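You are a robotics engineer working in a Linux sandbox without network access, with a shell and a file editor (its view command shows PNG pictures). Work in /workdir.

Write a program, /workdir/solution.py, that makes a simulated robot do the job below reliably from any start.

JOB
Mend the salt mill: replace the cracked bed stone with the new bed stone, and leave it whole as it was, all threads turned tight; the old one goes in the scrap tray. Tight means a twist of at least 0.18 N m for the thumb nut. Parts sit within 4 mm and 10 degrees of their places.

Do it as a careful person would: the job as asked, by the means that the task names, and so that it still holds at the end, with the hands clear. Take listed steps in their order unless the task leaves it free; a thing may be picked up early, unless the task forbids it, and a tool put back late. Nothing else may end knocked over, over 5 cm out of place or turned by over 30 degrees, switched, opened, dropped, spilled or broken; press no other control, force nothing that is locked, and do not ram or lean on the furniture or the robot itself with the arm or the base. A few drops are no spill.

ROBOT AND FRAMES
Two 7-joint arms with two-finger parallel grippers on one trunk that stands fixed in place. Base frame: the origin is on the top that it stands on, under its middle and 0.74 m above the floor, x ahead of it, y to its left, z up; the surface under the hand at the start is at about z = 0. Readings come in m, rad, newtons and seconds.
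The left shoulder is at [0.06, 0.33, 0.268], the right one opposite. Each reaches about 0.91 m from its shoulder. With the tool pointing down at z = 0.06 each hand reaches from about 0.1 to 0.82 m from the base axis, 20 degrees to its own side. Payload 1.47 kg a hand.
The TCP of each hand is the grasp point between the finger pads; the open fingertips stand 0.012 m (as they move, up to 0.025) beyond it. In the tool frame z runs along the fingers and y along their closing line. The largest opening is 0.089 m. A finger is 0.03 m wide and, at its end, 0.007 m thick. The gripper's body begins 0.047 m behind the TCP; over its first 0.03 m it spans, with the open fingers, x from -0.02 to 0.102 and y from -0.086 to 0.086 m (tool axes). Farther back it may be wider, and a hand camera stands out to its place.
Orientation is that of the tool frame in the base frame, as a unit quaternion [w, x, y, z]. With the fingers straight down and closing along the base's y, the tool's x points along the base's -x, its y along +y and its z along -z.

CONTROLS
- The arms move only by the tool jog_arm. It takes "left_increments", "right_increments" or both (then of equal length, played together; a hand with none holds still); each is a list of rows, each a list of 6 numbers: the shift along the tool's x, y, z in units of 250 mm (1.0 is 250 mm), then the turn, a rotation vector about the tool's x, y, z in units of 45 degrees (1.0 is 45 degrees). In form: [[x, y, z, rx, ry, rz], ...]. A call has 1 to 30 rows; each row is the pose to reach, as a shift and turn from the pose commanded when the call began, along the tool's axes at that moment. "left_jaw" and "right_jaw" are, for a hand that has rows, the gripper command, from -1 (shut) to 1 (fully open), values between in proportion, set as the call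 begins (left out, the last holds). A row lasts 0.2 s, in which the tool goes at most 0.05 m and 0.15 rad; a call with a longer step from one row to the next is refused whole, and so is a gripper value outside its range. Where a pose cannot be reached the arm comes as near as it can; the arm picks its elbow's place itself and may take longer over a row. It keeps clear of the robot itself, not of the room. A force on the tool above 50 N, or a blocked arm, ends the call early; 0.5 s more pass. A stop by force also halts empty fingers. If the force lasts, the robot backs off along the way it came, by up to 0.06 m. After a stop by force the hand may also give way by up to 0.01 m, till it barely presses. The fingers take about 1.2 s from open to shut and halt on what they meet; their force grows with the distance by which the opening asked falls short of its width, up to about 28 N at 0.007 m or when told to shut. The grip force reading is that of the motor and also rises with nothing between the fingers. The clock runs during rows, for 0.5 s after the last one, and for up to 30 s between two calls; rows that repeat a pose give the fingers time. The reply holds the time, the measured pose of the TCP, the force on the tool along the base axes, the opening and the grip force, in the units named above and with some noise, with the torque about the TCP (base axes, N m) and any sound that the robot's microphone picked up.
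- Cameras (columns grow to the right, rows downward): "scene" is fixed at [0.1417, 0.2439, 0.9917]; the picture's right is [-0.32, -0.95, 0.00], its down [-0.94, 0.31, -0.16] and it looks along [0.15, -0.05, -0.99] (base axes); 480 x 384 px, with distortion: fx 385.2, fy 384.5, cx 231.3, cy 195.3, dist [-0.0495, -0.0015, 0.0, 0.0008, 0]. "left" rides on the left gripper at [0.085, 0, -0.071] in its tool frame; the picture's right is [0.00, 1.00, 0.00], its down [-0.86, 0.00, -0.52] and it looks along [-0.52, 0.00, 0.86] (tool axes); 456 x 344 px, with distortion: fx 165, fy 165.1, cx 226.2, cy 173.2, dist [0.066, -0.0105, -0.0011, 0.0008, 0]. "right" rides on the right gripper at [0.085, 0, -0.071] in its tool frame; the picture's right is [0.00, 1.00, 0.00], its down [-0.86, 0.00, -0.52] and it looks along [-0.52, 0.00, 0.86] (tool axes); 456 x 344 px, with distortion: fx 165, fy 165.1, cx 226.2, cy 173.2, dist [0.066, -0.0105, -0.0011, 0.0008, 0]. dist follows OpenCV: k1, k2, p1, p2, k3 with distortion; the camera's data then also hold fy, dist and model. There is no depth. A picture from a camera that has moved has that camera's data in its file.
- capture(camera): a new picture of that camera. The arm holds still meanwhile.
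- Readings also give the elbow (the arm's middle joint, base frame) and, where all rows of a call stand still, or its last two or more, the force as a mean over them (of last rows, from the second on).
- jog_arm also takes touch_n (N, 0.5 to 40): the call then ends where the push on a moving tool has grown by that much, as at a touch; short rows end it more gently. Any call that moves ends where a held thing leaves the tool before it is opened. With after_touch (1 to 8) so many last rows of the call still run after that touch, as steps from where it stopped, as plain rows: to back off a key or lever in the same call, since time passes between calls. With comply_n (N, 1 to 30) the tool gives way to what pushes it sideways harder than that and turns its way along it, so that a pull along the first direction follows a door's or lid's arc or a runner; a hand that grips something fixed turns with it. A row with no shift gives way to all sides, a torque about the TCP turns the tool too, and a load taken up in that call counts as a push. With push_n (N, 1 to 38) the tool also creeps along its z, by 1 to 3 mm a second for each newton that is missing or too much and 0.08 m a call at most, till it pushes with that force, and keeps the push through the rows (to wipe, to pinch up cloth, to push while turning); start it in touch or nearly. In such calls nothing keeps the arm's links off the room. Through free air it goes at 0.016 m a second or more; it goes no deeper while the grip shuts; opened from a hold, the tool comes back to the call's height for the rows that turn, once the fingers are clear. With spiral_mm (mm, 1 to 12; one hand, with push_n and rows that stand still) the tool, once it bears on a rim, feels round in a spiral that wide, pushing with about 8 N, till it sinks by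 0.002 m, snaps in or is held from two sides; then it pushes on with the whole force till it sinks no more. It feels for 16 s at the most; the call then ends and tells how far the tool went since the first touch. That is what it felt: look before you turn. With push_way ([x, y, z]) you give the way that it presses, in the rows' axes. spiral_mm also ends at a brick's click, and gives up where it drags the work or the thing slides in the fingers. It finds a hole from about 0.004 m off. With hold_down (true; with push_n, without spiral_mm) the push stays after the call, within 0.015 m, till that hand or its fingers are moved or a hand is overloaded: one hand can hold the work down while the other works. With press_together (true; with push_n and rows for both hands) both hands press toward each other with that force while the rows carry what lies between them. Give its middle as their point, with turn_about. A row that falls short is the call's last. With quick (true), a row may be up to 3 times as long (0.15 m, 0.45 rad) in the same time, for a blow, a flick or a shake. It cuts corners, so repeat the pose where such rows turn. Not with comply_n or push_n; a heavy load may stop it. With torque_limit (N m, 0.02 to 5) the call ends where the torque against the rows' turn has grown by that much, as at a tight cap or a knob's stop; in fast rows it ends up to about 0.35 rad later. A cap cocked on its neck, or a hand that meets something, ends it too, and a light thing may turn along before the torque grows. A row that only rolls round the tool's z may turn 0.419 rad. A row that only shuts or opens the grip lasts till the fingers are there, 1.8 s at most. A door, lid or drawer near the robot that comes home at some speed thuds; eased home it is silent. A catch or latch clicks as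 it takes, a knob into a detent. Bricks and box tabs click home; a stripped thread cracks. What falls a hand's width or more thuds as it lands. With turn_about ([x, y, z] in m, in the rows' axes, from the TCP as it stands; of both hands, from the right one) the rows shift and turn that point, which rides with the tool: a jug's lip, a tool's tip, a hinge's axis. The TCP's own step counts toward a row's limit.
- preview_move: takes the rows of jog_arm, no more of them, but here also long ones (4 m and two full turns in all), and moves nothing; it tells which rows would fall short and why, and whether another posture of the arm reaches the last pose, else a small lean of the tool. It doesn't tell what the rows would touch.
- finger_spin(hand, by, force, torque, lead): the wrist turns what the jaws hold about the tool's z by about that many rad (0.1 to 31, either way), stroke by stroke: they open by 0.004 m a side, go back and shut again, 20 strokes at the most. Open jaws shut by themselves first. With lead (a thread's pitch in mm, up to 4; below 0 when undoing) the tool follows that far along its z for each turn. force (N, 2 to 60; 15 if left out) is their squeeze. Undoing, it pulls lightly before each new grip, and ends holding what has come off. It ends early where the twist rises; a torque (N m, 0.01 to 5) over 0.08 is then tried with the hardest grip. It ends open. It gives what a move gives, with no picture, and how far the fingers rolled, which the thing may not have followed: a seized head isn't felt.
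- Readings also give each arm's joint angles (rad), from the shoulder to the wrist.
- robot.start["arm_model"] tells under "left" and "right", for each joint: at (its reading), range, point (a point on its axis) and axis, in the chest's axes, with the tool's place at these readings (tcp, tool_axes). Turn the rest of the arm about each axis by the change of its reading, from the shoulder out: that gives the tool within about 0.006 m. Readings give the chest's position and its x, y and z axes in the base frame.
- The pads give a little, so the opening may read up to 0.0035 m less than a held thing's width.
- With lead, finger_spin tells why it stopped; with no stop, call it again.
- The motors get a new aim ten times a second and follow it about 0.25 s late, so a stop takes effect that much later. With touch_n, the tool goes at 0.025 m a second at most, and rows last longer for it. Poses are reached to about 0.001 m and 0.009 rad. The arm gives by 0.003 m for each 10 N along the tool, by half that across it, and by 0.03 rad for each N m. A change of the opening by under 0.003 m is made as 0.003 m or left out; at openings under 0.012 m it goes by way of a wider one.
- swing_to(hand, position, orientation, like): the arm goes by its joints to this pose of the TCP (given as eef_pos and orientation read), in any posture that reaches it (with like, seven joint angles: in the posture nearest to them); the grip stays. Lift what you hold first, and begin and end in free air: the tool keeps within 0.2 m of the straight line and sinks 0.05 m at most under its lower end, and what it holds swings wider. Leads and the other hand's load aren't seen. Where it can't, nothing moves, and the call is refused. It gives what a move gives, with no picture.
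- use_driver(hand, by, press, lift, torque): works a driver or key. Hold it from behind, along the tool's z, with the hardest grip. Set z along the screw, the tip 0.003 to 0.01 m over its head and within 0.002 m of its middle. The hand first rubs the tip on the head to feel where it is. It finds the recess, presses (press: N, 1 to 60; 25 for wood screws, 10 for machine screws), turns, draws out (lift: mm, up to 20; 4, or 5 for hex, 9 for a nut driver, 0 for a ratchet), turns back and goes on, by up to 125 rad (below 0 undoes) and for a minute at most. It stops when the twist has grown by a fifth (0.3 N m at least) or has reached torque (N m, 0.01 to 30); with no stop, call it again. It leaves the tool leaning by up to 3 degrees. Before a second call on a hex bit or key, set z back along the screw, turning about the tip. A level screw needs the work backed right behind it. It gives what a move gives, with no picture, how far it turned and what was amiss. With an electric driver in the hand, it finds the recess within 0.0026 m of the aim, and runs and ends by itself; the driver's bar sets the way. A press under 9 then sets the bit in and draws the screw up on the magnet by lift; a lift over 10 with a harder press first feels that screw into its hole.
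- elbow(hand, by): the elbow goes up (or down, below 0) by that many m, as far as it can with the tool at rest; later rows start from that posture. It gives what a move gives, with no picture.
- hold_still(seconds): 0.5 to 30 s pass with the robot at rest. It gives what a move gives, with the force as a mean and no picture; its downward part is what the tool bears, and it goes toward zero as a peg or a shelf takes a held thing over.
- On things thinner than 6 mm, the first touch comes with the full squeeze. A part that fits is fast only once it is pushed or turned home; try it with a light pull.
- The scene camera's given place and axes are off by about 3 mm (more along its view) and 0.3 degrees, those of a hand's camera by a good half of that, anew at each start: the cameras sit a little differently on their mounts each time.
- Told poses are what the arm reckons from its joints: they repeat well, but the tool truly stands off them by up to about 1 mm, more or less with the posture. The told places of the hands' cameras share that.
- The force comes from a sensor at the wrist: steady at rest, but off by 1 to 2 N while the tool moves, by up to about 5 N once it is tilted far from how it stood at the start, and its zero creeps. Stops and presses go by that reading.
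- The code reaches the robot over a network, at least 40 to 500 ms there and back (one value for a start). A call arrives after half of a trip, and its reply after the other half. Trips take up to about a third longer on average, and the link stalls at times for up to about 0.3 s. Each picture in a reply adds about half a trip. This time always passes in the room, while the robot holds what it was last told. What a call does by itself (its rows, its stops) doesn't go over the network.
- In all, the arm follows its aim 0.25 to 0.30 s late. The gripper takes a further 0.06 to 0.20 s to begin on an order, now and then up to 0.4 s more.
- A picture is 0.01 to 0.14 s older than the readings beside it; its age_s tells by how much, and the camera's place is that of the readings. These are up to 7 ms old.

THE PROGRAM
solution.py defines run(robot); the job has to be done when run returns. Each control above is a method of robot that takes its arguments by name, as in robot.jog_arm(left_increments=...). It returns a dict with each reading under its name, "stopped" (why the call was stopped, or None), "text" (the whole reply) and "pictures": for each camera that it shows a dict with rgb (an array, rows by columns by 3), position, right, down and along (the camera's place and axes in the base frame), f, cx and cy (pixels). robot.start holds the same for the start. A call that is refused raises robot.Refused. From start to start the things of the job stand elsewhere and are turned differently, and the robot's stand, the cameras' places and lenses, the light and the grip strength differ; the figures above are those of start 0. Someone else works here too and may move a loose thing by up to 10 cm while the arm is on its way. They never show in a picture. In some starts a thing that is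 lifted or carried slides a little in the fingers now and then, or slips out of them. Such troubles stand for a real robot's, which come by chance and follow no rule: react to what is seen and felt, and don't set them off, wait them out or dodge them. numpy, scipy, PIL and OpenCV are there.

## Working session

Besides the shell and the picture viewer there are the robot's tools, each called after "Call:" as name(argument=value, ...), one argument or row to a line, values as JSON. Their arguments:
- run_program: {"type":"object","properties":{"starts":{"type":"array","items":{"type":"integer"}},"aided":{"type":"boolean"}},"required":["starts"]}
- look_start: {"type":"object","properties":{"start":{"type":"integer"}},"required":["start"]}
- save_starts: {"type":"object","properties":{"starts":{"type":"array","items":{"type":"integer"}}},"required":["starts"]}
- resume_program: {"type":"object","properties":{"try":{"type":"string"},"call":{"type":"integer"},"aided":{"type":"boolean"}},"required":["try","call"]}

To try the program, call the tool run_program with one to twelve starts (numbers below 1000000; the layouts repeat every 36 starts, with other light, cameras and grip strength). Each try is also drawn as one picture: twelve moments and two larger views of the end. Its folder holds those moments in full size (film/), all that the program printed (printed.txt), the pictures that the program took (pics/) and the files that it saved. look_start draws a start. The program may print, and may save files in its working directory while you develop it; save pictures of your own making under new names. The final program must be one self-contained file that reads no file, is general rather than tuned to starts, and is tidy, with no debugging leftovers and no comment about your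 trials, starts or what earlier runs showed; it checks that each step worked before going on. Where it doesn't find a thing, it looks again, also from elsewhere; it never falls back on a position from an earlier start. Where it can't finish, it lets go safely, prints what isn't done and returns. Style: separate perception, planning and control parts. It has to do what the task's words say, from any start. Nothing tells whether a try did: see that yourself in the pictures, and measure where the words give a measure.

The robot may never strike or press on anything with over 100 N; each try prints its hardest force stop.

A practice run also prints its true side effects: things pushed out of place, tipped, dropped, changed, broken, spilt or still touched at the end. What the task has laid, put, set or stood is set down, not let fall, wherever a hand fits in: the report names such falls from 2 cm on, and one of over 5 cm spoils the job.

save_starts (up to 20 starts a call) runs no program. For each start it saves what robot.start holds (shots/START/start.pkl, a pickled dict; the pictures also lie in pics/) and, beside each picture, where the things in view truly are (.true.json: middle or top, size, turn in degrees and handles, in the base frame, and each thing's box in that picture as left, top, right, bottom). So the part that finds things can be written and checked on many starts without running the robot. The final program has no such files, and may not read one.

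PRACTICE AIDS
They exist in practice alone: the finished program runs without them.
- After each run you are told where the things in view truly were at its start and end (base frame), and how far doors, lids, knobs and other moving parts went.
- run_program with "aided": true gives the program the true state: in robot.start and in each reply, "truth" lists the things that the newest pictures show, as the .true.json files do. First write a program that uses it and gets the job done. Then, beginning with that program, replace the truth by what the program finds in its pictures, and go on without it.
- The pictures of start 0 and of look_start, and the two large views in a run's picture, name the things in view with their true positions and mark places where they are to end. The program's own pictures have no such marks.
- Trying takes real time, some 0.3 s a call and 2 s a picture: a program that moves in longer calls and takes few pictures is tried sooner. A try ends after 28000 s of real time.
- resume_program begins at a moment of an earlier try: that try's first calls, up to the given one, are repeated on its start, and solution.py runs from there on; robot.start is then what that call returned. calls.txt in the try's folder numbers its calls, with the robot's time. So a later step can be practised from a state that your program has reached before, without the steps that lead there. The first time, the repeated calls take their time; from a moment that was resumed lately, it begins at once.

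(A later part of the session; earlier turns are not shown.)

```bash
cd /workdir; cat src/b_see.py
```

```text
# =============================================================================================
# Perception: models of the things, and where they stand in the pictures
# =============================================================================================

# Tones are (warm, rosy, light), on scales that shade hardly changes. Each colour is a tone and
# its spread, reckoned from the table's tone in the same picture, which takes out any cast.
TONE_AXES = np.float32([[0.6, 0.8, 1 / 3], [0.2, -1.4, 1 / 3], [-0.8, 0.6, 1 / 3]])
OAK = 0.5, 0.03
COLOURS = {
    'table': ((0.0, 0.0, -0.1), (0.06, 0.04, 0.5)),
    'beech': ((0.26, -0.01, 0.0), (0.09, 0.04, 0.6)),
    'walnut': ((0.22, 0.04, -0.65), (0.12, 0.04, 0.4)),
    'black': ((-0.25, 0.04, -1.9), (0.3, 0.1, 0.4)),
    'blue': ((-1.15, 0.08, -0.45), (0.3, 0.08, 0.5)),
    'brass': ((0.85, -0.45, -0.1), (0.22, 0.17, 0.8)),
    'red': ((0.5, 0.85, -0.45), (0.25, 0.22, 0.6)),
    'pink': ((-0.07, 0.27, 0.4), (0.1, 0.07, 0.5)),
    'white': ((-0.5, -0.01, 0.5), (0.11, 0.05, 0.6)),
}


def lathe(profile, colours, sides=32, at=(0.0, 0.0)):
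    """Rings of corners along a profile of (radius, z) in mm that runs outward below and inward on top, and their colours.

    A radius below 0 is the half width of a square; a colour of '-' is not known.
    """
    angles = (np.arange(sides) + 0.5 * (sides == 4)) * 2 * np.pi / sides
    circle = np.column_stack([np.cos(angles), np.sin(angles)])
    square = -circle / np.abs(circle).max(1, keepdims=True)
    rings = [np.c_[at + (square if np.min(size) < 0 else circle) * size, np.full(sides, z)] for size, z in profile]
    return np.array(rings) / 1000, np.resize(colours.split(), len(rings) - 1)


def block(half, bottom, top, colours, at=(0.0, 0.0)):
    return lathe([(0, bottom), (-np.array(half), bottom), (-np.array(half), top), (0, top)], colours, 4, at)


def loft(rings, colours):
    """A closed body through rings of corners."""
    rings = np.array(rings, float)
    first, last = np.broadcast_to(rings[[0, -1]].mean(1, keepdims=True), rings[[0, -1]].shape)
    return np.array([first, *rings, last]), np.resize(colours.split(), len(rings) + 1)


class Shape:
    """A thing's surface: flat facets of one colour each, marks along their edges, and specks spread over them."""

    def __init__(self, spacing, main_colour, *bodies):
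        self.spacing, self.main_colour, self.bodies = spacing, main_colour, bodies
        self.berth = 4 * spacing   # guesses at its place that lie nearer together count as one
        corners, colours, edges = [], [], []
        for rings, paints in bodies:
            after = np.roll(rings, -1, 1)
            facet = sum(map(len, corners)) + np.arange(rings[1:, :, 0].size).reshape(len(rings) - 1, -1)
            corners.append(np.stack([rings[:-1], after[:-1], after[1:], rings[1:]], 2).reshape(-1, 4, 3))
            colours += list(np.repeat(paints, rings.shape[1]))
            first = 0 if np.allclose(rings[0], rings[-1]) else 1
            for edge in ((rings[:-1], rings[1:], facet, np.roll(facet, 1, 1)),
                         (rings[first:-1], after[first:-1], facet[first:], np.roll(facet, 1, 0)[first:])):
                edges += zip(*(chain(*column) for column in edge))
        self.corners, colours = np.concatenate(corners), np.array(colours)
        self.middle = (self.corners.min((0, 1)) + self.corners.max((0, 1))) / 2
        normals = np.cross(self.corners[:, 2] - self.corners[:, 0], self.corners[:, 3] - self.corners[:, 1])
        areas = np.linalg.norm(normals, axis=1)
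        self.normals = normals / areas[:, None]
        self.depths = np.sum(self.corners[:, 0] * self.normals, 1)

        marks = [(start + (end - start) * (k + 0.5) / count, (end - start) / count, (one, other))
                 for start, end, one, other in edges
                 for count in [int(np.ceil(np.linalg.norm(end - start) / spacing))] for k in range(count)]
        self.marks, self.runs, self.beside = map(np.array, zip(*marks))
        self.creased = np.prod(self.normals[self.beside], 1).sum(1) < 0.86

        chance = np.random.default_rng(0)
        self.specks = {}           # for each colour: points that lie in the open, and their facets
        for colour in sorted(set(colours) - {'-'}):
            shares = areas * (colours == colour)
            facets = chance.choice(len(areas), 200, p=shares / shares.sum())
            points = np.einsum('nk,nki->ni', chance.dirichlet([0.8] * 4, len(facets)), self.corners[facets])
            eyes = points + self.normals[facets] + [0, 0, 2.0 * (colour == 'black')]
            bare = (k for k in range(len(facets)) if not self.hides(np.zeros(6), eyes[k], points[k, None])[0])
            bare = list(islice(bare, 60 if colour == main_colour else 24))
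            self.specks[colour] = points[bare], facets[bare]
        one, other = self.normals[self.beside.T]
        halo, sight = self.marks + 2 * spacing * (one + other), one - other        # points just off its silhouettes
        rim = chance.permutation(np.flatnonzero(self.creased & np.all(colours[self.beside] == main_colour, 1)))
        rim = (k for k in rim if not self.hides(np.zeros(6), halo[k] + sight[k], halo[k, None] - sight[k])[0])
        rim = list(islice(rim, 80 * (main_colour != 'table')))
        self.halo = halo[rim], self.beside[rim]

    def raised(self, z):
        return [(rings + [0, 0, z], colours) for rings, colours in self.bodies]

    def facing(self, places, eye, facets=slice(None)):
        own_eye = np.einsum('...i,...ij->...j', eye - places[..., :3], axes_of(places))
        return np.tensordot(own_eye, self.normals[facets], (-1, -1)) > self.depths[facets]

    def hides(self, place, eye, points):
        """Whether it stands between the eye and each of the points."""
        front, axes = self.facing(place, eye), axes_of(place)
        rays, corners = (points - eye) @ axes, self.corners[front] - (eye - place[:3]) @ axes
        rays *= 1 - 0.001 / np.linalg.norm(rays, axis=1, keepdims=True)
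        hit = rays @ self.normals[front].T < np.sum(corners[:, 0] * self.normals[front], 1)
        for side in np.cross(corners, np.roll(corners, -1, 1)).transpose(1, 2, 0):
            hit &= rays @ side <= 0
        return hit.any(1)


def bed_stone(colour, hole):
    return Shape(0.004, colour, lathe([(8.5, 0), (28, 0), (28, 20), (8.5, 20), (8.5, 0)], f'{colour} ' * 3 + hole))


def leaflet():
    """Its printed face, known by its white border and by the bare table in front of it."""
    profile = [(0, 0), (0, 0.001), (LEAFLET_HIGH, LEAFLET_LEAN + 0.001), (LEAFLET_HIGH, LEAFLET_LEAN)]
    shape = Shape(0.015, 'white', loft([[(x, y, z) for z, x in profile] for y in (LEAFLET_HALF, -LEAFLET_HALF)], 'white'))
    front = np.full(len(shape.marks), shape.normals[:, 0].argmin())
    border = np.flatnonzero(np.any(shape.beside == front[:, None], 1))
    inset = np.resize([0.97, 0.92, 0.8], len(border))[:, None]
    apron = np.column_stack([np.resize([-0.008, -0.018, -0.03], 30), np.linspace(-1, 1, 30) * LEAFLET_HALF, np.zeros(30)])
    shape.specks = {'white': (shape.middle + inset * (shape.marks[border] - shape.middle), front[border]), 'table': (apron, front[:30])}
    shape.berth = 0.12
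    shape.halo = shape.middle + (2.05 - inset) * (shape.marks[border] - shape.middle), shape.beside[border]
    return shape


SHAPES = {
    NUT: Shape(0.003, 'brass', lathe([(2.7, 0), (7, 0), (7, 5.5), (13.8, 5.5), (13.8, 16), (2.7, 16), (2.7, 0)],
                                     'brass ' * 5 + '-', 24)),
    CRANK: Shape(0.004, 'black', lathe([(-4.65, 0), (12, 0), (12, 11.2), (-4.65, 11.2), (-4.65, 0)], 'black ' * 3 + '-', 24),
                 block((33.5, 7), 2, 8, 'black', (43.5, 0)),
                 lathe([(0, 8), (8, 8), (11, 14), (11, 30), (7, 36), (0, 36)], 'red', 16, (70, 0))),
    HOPPER: Shape(0.007, 'beech', lathe([(34.5, 0), (38.5, 0), (38.5, 44.7), (28.1, 50.2), (28.2, 61), (24.5, 61),
                                         (12.5, 44.6), (34.5, 42), (34.5, 0)], 'beech ' * 6 + '- -')),
    RUNNER: Shape(0.004, 'pink', lathe([(-7.3, 0), (27.4, 0.5), (27.6, 18.7), (-8.3, 20), (-6, 17), (-6, 1.5), (-7.3, 0)],
                                       'pink ' * 4 + '- -')),
    OLD_STONE: bed_stone('table', 'black'),
    NEW_STONE: bed_stone('white', '-'),
}
BASE = Shape(0.005, 'blue', block((75, 60), 0, 6, '- walnut -'), block((52, 52), 6, 25, '- blue blue'))
MILL = Shape(0.007, 'blue', *BASE.bodies, *chain(*(SHAPES[part].raised(part.seat) for part in (HOPPER, CRANK, NUT))))
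TRAY = Shape(0.008, 'white', lathe([(0, 0), (-55, 0), (-60, 20), (-56.7, 20), (-51, 4), (0, 4)], 'white', 4))
LEAFLET = leaflet()


def fingers(gap):
    """Both fingers and the palm, in the tool's frame."""
    half, tip = gap / 2, fingertip(gap)
    levels = [(-0.056, 0.004, 0.050, 0.02), (tip - 0.048, half + 0.002, half + 0.028, 0.016),
              (tip - 0.032, half, half + 0.015, 0.016), (tip + 0.001, half, half + 0.008, 0.016)]
    finger = np.array([[(x, inner, z), (x, outer, z), (-x, outer, z), (-x, inner, z)] for z, inner, outer, x in levels])
    return Shape(1.0, '-', loft(finger, '-'), loft(finger * [-1, -1, 1], '-'), block((28, 70), -120, -47, '-'))


Edges = namedtuple('Edges', 'marks pixels normals offsets lengths strengths')


class View:
    """A picture, the camera that took it, and what of the robot stands in its way."""
    COARSE = 4                     # pixels in a cell of a mask

    def __init__(self, picture, error, balls, hand=None, held=None):
        self.told = np.array(picture['position']), np.column_stack([picture[axis] for axis in ('right', 'down', 'along')])
        self.error = error         # of the camera's mount: a shift and a turn in its own axes, shared by all its views
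        self.focal = np.array([picture['f'], picture.get('fy', picture['f'])])
        self.centre, self.warp = np.array([picture['cx'], picture['cy']]), np.array(picture.get('dist', np.zeros(5)))
        self.balls = balls[np.linalg.norm(balls[:, :3] - self.eye, axis=1) > (0.2 if hand else 0.0)]
        self.hand, self.held = ([shape_and_place] if shape_and_place else [] for shape_and_place in (hand, held))
        rgb = np.float32(picture['rgb'])
        self.size = np.array(rgb.shape[1::-1])
        self.ground = self.ground_points()
        self.contrasts = rgb @ (TONE_AXES * np.float32([2.0, 2.0, 1.0]))
        rgb = cv2.GaussianBlur(rgb, (0, 0), 0.7)
        self.tones = np.log((rgb + 8) / (310 - rgb)) @ TONE_AXES
        self.tones -= self.table_tone()
        self.likenesses = {}

    @property
    def eye(self):
        position, axes = self.told
        return position + axes @ self.error[:3]

    def pixels(self, points, error=None):
        """Where points show in the picture; far outside of it if they are not in front."""
        position, axes = self.told
        error = self.error if error is None else error
        turned = axes @ Rotation.from_rotvec(error[3:]).as_matrix()
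        x, y, z = turned.T @ (points.reshape(-1, 3) - position - axes @ error[:3]).T
        x, y = np.clip([x, y] / np.maximum(z, 1e-4), -1.7, 1.7)
        k1, k2, p1, p2, k3 = self.warp
        square = x * x + y * y
        gain = 1 + square * (k1 + square * (k2 + square * k3)) + 2 * (p1 * y + p2 * x)
        pixels = np.stack([x * gain + p2 * square, y * gain + p1 * square], -1) * self.focal + self.centre
        return pixels.reshape(points.shape[:-1] + (2,))

    def ground_points(self):
        """Where the ray of each cell of the picture meets the table's plane, or ends far off."""
        position, axes = self.told
        cells = np.stack(np.meshgrid(*(np.arange(self.COARSE / 2, size, self.COARSE) for size in self.size)), -1)
        rays = cv2.undistortPoints(((cells - self.centre) / self.focal).reshape(-1, 1, 2), np.eye(3), self.warp)
        rays = np.insert(rays.reshape(cells.shape), 2, 1.0, axis=2) @ axes.T
        return position + rays * position[2] / np.maximum(-rays[..., 2:], position[2] / 3)

    def shows(self, points, others=()):
        """Whether each of the points is in the picture, and hidden neither by the robot nor by the other things."""
        pixels, rays = self.pixels(points), points - self.eye
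        shown = np.all((pixels > 1) & (pixels < self.size - 2), 1)
        length = np.linalg.norm(rays, axis=1, keepdims=True)
        centres = self.balls[:, :3] - self.eye
        along = np.clip(rays / length @ centres.T, 0, length)
        shown &= np.all(np.sum(centres ** 2, 1) - along ** 2 > (self.balls[:, 3] + 0.005) ** 2, 1)
        for shape, place in chain(self.hand, others):
            shown[shown] = ~shape.hides(place, self.eye, points[shown])
        return shown

    def mask(self, others=()):
        """1 for the pixels that show neither the robot nor the other things."""
        cells = self.shows(self.ground.reshape(-1, 3), others).reshape(self.ground.shape[:2])
        return cv2.resize(np.float32(cells), tuple(self.size))

    @staticmethod
    def sample(image, pixels):
        if not pixels.size:
            return np.zeros(pixels.shape[:-1] + image.shape[2:])
        column = np.float32(pixels).reshape(len(pixels), -1, 2)
        return cv2.remap(image, column, None, cv2.INTER_LINEAR).reshape(pixels.shape[:-1] + image.shape[2:])

    def table_tone(self):
        """The commonest oak-like tone where the table's plane shows."""
        points = self.ground.reshape(-1, 3)
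        points = points[self.shows(points) & (np.linalg.norm(points, axis=1) < 1.0)]
        tone = np.array([*OAK, -0.6])
        for spread in (0.12, 0.08, 0.06, 0.06) if len(points) > 100 else ():
            tones = self.sample(self.tones, self.pixels(points))
            weights = np.exp(-0.5 * np.sum(((tones - tone) / [spread, spread, 0.7]) ** 2, 1))
            tone = (weights @ tones + 10 * tone) / (weights.sum() + 10)
        return tone

    def likeness(self, colour):
        """For each pixel, from 0 to 1: how far it has this colour rather than the table's, white or any other."""
        if colour not in self.likenesses:
            odds = {name: np.exp(-0.5 * np.sum(((self.tones - tone) / spread) ** 2, 2))
                    for name in {colour, 'table', 'white'} for tone, spread in np.float32([COLOURS[name]])}
            self.likenesses[colour] = odds[colour] / (sum(odds.values()) + 0.02)
        return self.likenesses[colour]

    def resemblance(self, shape, places, mask):
        """For many places, from -1 to 1: how far a shape's colours show there, and stop at its silhouette."""
        def mean(image, points, counted):
            return np.sum(counted * self.sample(image * mask, self.pixels(placed(points, places))), 1) / (counted.sum(1) + 0.5)
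        inside = [mean(self.likeness(colour) - 0.3, points, shape.facing(places, self.eye, facets))
                  for colour, (points, facets) in shape.specks.items()]
        weights = [2.0 if colour == shape.main_colour else 1.0 for colour in shape.specks]
        points, facets = shape.halo
< truncated lines 255-356 >
...pe.spacing, (299, 2))
            best = trials[scores(trials).argmax(), None]
        yield best[0]


def spread(shape, middle, radius, views, turns):
    """Places on the table round a middle, in each of the turns, where some view shows the shape's colour."""
    step = 1.6 * shape.spacing
    offsets = np.moveaxis(np.mgrid[-radius:radius:step, -radius:radius:step, 0:1], 0, -1)[:, :, 0]
    points = offsets + [*middle[:2], shape.specks[shape.main_colour][0][:, 2].mean()]
    colour = np.max([view.sample(view.likeness(shape.main_colour), view.pixels(points)) for view in views], 0)
    points = points[(cv2.blur(colour, (7, 7)) > 0.12) & (np.linalg.norm(offsets, axis=2) < radius)]
    return np.vstack([np.c_[points[:, :2], np.zeros((len(points), 4))] + resting(shape, turn) for turn in turns])


def resting(shape, turn):
    """The place of a shape that lies on the table so turned, with its middle over the origin."""
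    place = np.r_[0.0, 0.0, 0.0, turn]
    place[:3] -= *placed(shape.middle[None], place)[0, :2], placed(shape.corners[:, 0], place)[:, 2].min()
    return place


def yaws(count, symmetry=1, roll=0.0):
    return [(yaw, 0.0, roll) for yaw in np.arange(count) * 2 * np.pi / count / symmetry]


class Eyes:
    """Finds the things of the room in views."""
    LIKELY, SURE = 0.5, 0.62       # evidence
    ON_GROUND = np.diag([0.008, 0.008, 0, 0.1, 0, 0])
    ON_SPINDLE = np.diag([0.0005, 0.0005, 0.004, 0.1, 0, 0])
    ANYHOW = np.diag([0.005, 0.005, 0.005, 0.15, 0.15, 0.15])
    MOUNT_SLACK = np.diag([0.002] * 3 + [0.004] * 3)
    WORK_AREA = np.array([0.2, 0.0]), 0.75
    GAUGE = Shape(0.004, 'blue', *BASE.bodies, *SHAPES[NUT].raised(NUT.seat))      # what has no play on the mill
    TURNS = {LEAFLET: yaws(30), MILL: yaws(20), TRAY: yaws(3, 4), SHAPES[CRANK]: yaws(18)}
    ROLLS = {NUT: (0, 39, 90, 180), CRANK: (0, 90, -90), HOPPER: (0, 90, 122, 180)}      # degrees that a part can rest at

    def __init__(self, room):
        self.room = room
        self.errors = {camera: np.zeros(6) for camera in ('scene', 'left', 'right')}

    def things(self, views, *but):
        """The shapes and places of what may hide a thing that is sought. Loose parts may have moved, and are left out."""
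        room = self.room
        known = [(LEAFLET, room.leaflet), (BASE, room.mill), (TRAY, room.tray), *views[-1].held]
        mounted = [(SHAPES[part], place) for part, place in room.places.items() if room.is_mounted(part)]
        but += (BASE, *dict(mounted)) if MILL in but else ()
        return [(shape, place) for shape, place in known + mounted if place is not None and shape not in but]

    def best(self, shape, places, slack, views, least=LIKELY):
        """Fits a shape from each of the places, then from round the best. Gives the fit that is borne out best, or None."""
        others, nudges = self.things(views, shape), slack[slack.any(1)] / 2
        for _ in range(2):
            fits = [fit(shape, place, slack, views, others) for place in places]
            merits = [evidence(shape, place, views, others) for place in fits]
            if max(merits, default=0) < least / 2:
                return None
            best = fits[np.argmax(merits)]
            places = [best, *(best + nudges), *(best - nudges)]
        return best if max(merits) > least else None

    def guess(self, shape, turns, views, area):
        places = spread(shape, *area, views, turns)
        if shape in SHAPES.values():
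            places[:, 2] += self.room.ground(placed(shape.middle[None], places)[:, 0])
        return guesses(shape, places, views, [thing for thing in self.things(views, shape) if thing[0] not in (BASE, TRAY)], 6)

    def seek(self, shape, views, area=WORK_AREA, least=SURE):
        """An upright thing anywhere in an area. It is guessed at in all views together, and in each alone."""
        groups = dict.fromkeys([tuple(views), *zip(views)])
        places = chain(*(self.guess(shape, self.TURNS.get(shape, yaws(1)), group, area) for group in groups))
        return self.best(shape, places, self.ON_GROUND, views, least)

    def follow(self, shape, views, expected):
        """An upright thing where it is expected, or else as far from there as someone may have moved it."""
        place = self.best(shape, [expected], self.ON_GROUND, views, self.SURE)
        return self.seek(shape, views, (expected, 0.16), self.LIKELY) if place is None else place

    # ---- the room ---------------------------------------------------------------------------

    def put_mill(self, place):
        self.room.mill = place
        self.room.places.update({part: at_height(place, part.seat) for part in (NUT, CRANK, HOPPER, RUNNER, OLD_STONE)})

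    def find_mill(self, views):
        """The whole mill. Only its plate and its crank tell which way it faces, so turns all round are tried."""
        known = self.room.mill is not None
        place = self.follow(MILL, views, self.room.mill) if known else self.seek(MILL, views, least=self.LIKELY)
        places = [] if place is None else [spun(place, k * np.pi / 8) for k in range(16)]
        return self.best(MILL, places, self.ON_GROUND, views, self.LIKELY if known else self.SURE)

    def survey(self, views):
        """Looks for all things that are not known yet; tells whether all now are."""
        room = self.room
        if room.leaflet is None:
            room.leaflet = self.seek(LEAFLET, views)
        if room.mill is None and (mill := self.find_mill(views)) is not None:
            self.put_mill(mill)
        if room.tray is None:
            room.tray = self.seek(TRAY, views)
        if NEW_STONE not in room.places and (stone := self.seek(SHAPES[NEW_STONE], views)) is not None:
            room.places[NEW_STONE] = stone
        return all(place is not None for place in (room.leaflet, room.mill, room.tray, room.places.get(NEW_STONE)))

    def calibrate(self, views):
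        """Measures the whole mill, and the mount of a hand's camera, in its close views from all sides."""
        views[0].error[:] = 0
        mill, others = self.find_mill(views), self.things(views, MILL)
        if mill is None:
            return False
        above = [(SHAPES[part], at_height(mill, part.seat)) for part in (CRANK, HOPPER)]
        self.put_mill(fit(self.GAUGE, mill, self.ON_GROUND, views, above + others, (6, 4, 3, 2, 2), self.MOUNT_SLACK))
        return evidence(*above[0], views, self.things(views, SHAPES[CRANK])) > self.LIKELY / 2

    def bareness(self, views, middle, radius):
        """A grid of points on the table, and how far each looks like bare table: NaN where no view shows it."""
        points = np.moveaxis(np.mgrid[-radius:radius:CELL, -radius:radius:CELL, 0:1], 0, -1)[:, :, 0] + [*middle[:2], 0]
        loose = [(SHAPES[part], place) for part, place in self.room.places.items() if not self.room.is_mounted(part)]
        shown = [view.shows(points.reshape(-1, 3), self.things([view]) + loose).reshape(points.shape[:2]) for view in views]
        table = [view.sample(cv2.blur(view.likeness('table'), (3, 3)), view.pixels(points)) for view in views]
        return points, np.sum(np.multiply(shown, table), 0) / np.where(np.any(shown, 0), np.sum(shown, 0), np.nan)

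    def map_table(self, views):
        """Notes for a grid about the mill how far each point lies from all that is neither bare table nor a known thing."""
        points, bareness = self.bareness(views, self.room.mill, 0.7)
        known = distance_to(self.room.solids(), np.insert(points, 3, 0.0, axis=2)).min(2) < 0.025
        bare = cv2.medianBlur(np.uint8(known | (bareness > 0.25)), 5)
        points[..., 2] = CELL * cv2.distanceTransform(np.pad(bare, 1), cv2.DIST_L2, 5)[1:-1, 1:-1]
        self.room.table = points

    def is_bare(self, view, middle, radius):
        points, bareness = self.bareness([view], middle, radius + 0.012)
        covered = cv2.medianBlur(np.uint8(bareness < 0.12), 5)
        return not np.any(covered[np.linalg.norm(points[..., :2] - middle[:2], axis=2) < radius])

    # ---- parts ------------------------------------------------------------------------------

    def find(self, part, view, expected):
        """An upright part, on the spindle or on the ground."""
        if self.room.is_on_axis(expected):
            return self.best(SHAPES[part], [np.r_[self.room.mill[:2], expected[2:4], 0, 0]], self.ON_SPINDLE, [view])
        place = self.follow(SHAPES[part], [view], np.r_[expected[:2], self.room.ground(expected[:3]), expected[3], 0, 0])
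        return None if place is None else self.turned(part, place, view, expected[3])

    def find_fallen(self, part, view, near, radius=0.16):
        """A part that may lie anyhow: back on the spindle, on any of its sides, or leaning on something."""
        shape, mill, views = SHAPES[part], self.room.mill, [view]
        turns = near[3] + np.arange(36 if part is CRANK else 1) * np.pi / 18
        hung = [np.r_[mill[:2], z, yaw, 0, 0] for z in np.arange(part.seat, SPINDLE_TOP - 0.008, 0.008) for yaw in turns]
        rests = [self.best(shape, hung, self.ON_SPINDLE, views, 0.3), *self.rests(part, view, near, radius)]
        others = self.things(views, shape)
        found = [(evidence(shape, place, views, others), place) for place in rests if place is not None]
        for _, rest in found[:]:
            place = self.best(shape, [rest], self.ANYHOW, views)
            if place is not None and axes_of(place)[:, 2] @ axes_of(rest)[:, 2] < np.cos(LEVEL):
                found.append((evidence(shape, place, views, others) - 0.08, place))
        merit, place = max(found, key=itemgetter(0), default=(0, None))
        return self.turned(part, self.way_up(part, place, view, near), view, near[3]) if merit > self.LIKELY else None

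    def rests(self, part, view, near, radius):
        """Yields how a part may rest on the ground: where it was last seen, and at the few likeliest points round there."""
        shape = SHAPES[part]
        turns = [turn for roll in self.ROLLS.get(part, (0, 90, 180))
                 for turn in yaws(24 if part is CRANK or roll % 180 else 1, roll=np.radians(roll))]
        if not self.room.is_on_axis(near) and placed(shape.corners[:, 0], near)[:, 2].min() < 0.01:
            yield self.best(shape, [near], self.ON_GROUND, [view], 0.3)
        middles = []
        for guess in self.guess(shape, turns[::3] + turns[-1:], [view], (near, radius)):
            middle = placed(shape.middle[None], guess)[0]
            if len(middles) < 3 and all(np.linalg.norm(middle - other) > part.footprint for other in middles):
                middles.append(middle)
                place = self.best(shape, self.lying(shape, turns, view, middle), self.ON_GROUND, [view], 0.3)
                yield place
                if place is not None and part in (NUT, HOPPER) and abs(axes_of(place)[2, 2]) < LEVEL:
                    yield self.best(shape, [end_for_end(place, 2 * part.barrel[0][2])], self.ON_GROUND, [view], 0.3)

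    def lying(self, shape, turns, view, middle):
        """Yields, for each of the turns, about where a shape would lie near a middle."""
        others = self.things([view], shape)
        mask = view.mask([thing for thing in others if thing[0] not in (BASE, TRAY)])
        offsets = np.mgrid[-3:4, -3:4, :1, :1, :1, :1].reshape(6, -1).T * shape.spacing * 0.7
        for turn in turns:
            places = resting(shape, turn) + np.r_[middle[:2], self.room.ground(middle), 0, 0, 0] + offsets
            yield fit(shape, places[view.resemblance(shape, places, mask).argmax()], self.ON_GROUND, [view], others, (9, 7))

    def way_up(self, part, place, view, expected):
        """The stones and the nut have much the same outline either way up: the face that shows decides, if one does."""
        up, sight = axes_of(place)[:, 2], view.eye - place[:3]
        if part in (CRANK, HOPPER) or part is NUT and abs(up[2]) < 0.9:
            return place
        shape, flipped = SHAPES[part], end_for_end(place, part.height)
        places = place, fit(shape, flipped, 0.005 * np.eye(6)[:2], [view], self.things([view], shape), (8, 5, 3, 2))
        if part is OLD_STONE or abs(up @ sight) < 0.4 * np.linalg.norm(sight) or self.room.is_on_axis(place):
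            return max(places, key=lambda place: axes_of(place)[:, 2] @ (axes_of(expected)[:, 2] + [0, 0, 2]))
        return max(places, key=lambda place: self.face_merit(part, place, view) + 2.5 * np.cos(lean_of(place)))

    def face_merit(self, part, place, view):
        """How far the face that shows looks as it would at a place: the new stone's furrows, or the edges round a hole."""
        shape, others = SHAPES[part], self.things([view], SHAPES[part])
        if part is NEW_STONE:
            ring = placed(turn_z(np.arange(128) * np.pi / 64) @ [0.02, 0.0, part.height], place)
            ripple = abs(np.fft.rfft(view.sample(view.tones, view.pixels(ring))[:, 2])[FURROWS]) / 64
            return 400 * (ripple - 0.03) * (axes_of(place)[:, 2] @ (view.eye - place[:3]) > 0)
        place = fit(shape, self.turned(part, place, view, place[3]), 0.004 * np.eye(6)[:3], [view], others)
        edges = view.edges(shape, place, 3, others)
        if edges is None:
            return 0.0
        inner = np.linalg.norm(edges.marks[:, :2], axis=1) < 0.7 * part.radius
        return (edges.strengths * np.exp(-0.5 * edges.offsets ** 2) - 0.2) @ (edges.lengths * inner)

    def turned(self, part, place, view, yaw):
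        """A round part that stands upright is taken to have kept its yaw, as far as the runner's square hole allows."""
        if part is not CRANK and lean_of(place) < LEVEL:
            place = spun(place, yaw - place[3])
        if part is not RUNNER:
            return place
        turns, others = np.arange(12) * np.pi / 24, self.things([view], SHAPES[part])
        merits = [evidence(SHAPES[part], spun(place, turn), [view], others) for turn in turns]
        return spun(place, np.angle(merits @ np.exp(4j * turns)) / 4)

    def find_held(self, part, view, expected, yaw):
        """A part in the fingers. They centre it between them; otherwise it may have slid and tipped."""
        shape, (ahead, across, _) = SHAPES[part], turn_z(yaw).T
        pitch = np.cos(yaw - expected[3]), -np.sin(yaw - expected[3])
        slack = block_diag([0.003 * ahead, 0.0006 * across, [0, 0, 0.003]], [[0.02 * bool(part.fits)]], [0.1 * np.array(pitch)])
        others = self.things([view], shape)
        tips = np.array([0.0, 1.7, -1.7])
        fits = [fit(shape, expected + tip * slack[-1], slack, [view], others, (10, 7, 4, 3)) for tip in tips]
        place = fits[np.argmax([evidence(shape, place, [view], others) for place in fits] - 0.03 * np.abs(tips))]
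        if lean_of(place) < LEVEL:
            place = fit(shape, np.r_[place[:4], 0, 0], slack[:-1] / 2, [view], others, (3, 2, 2))
        return self.turned(part, place, view, place[3]) if evidence(shape, place, [view], others) > 0.4 else None
```

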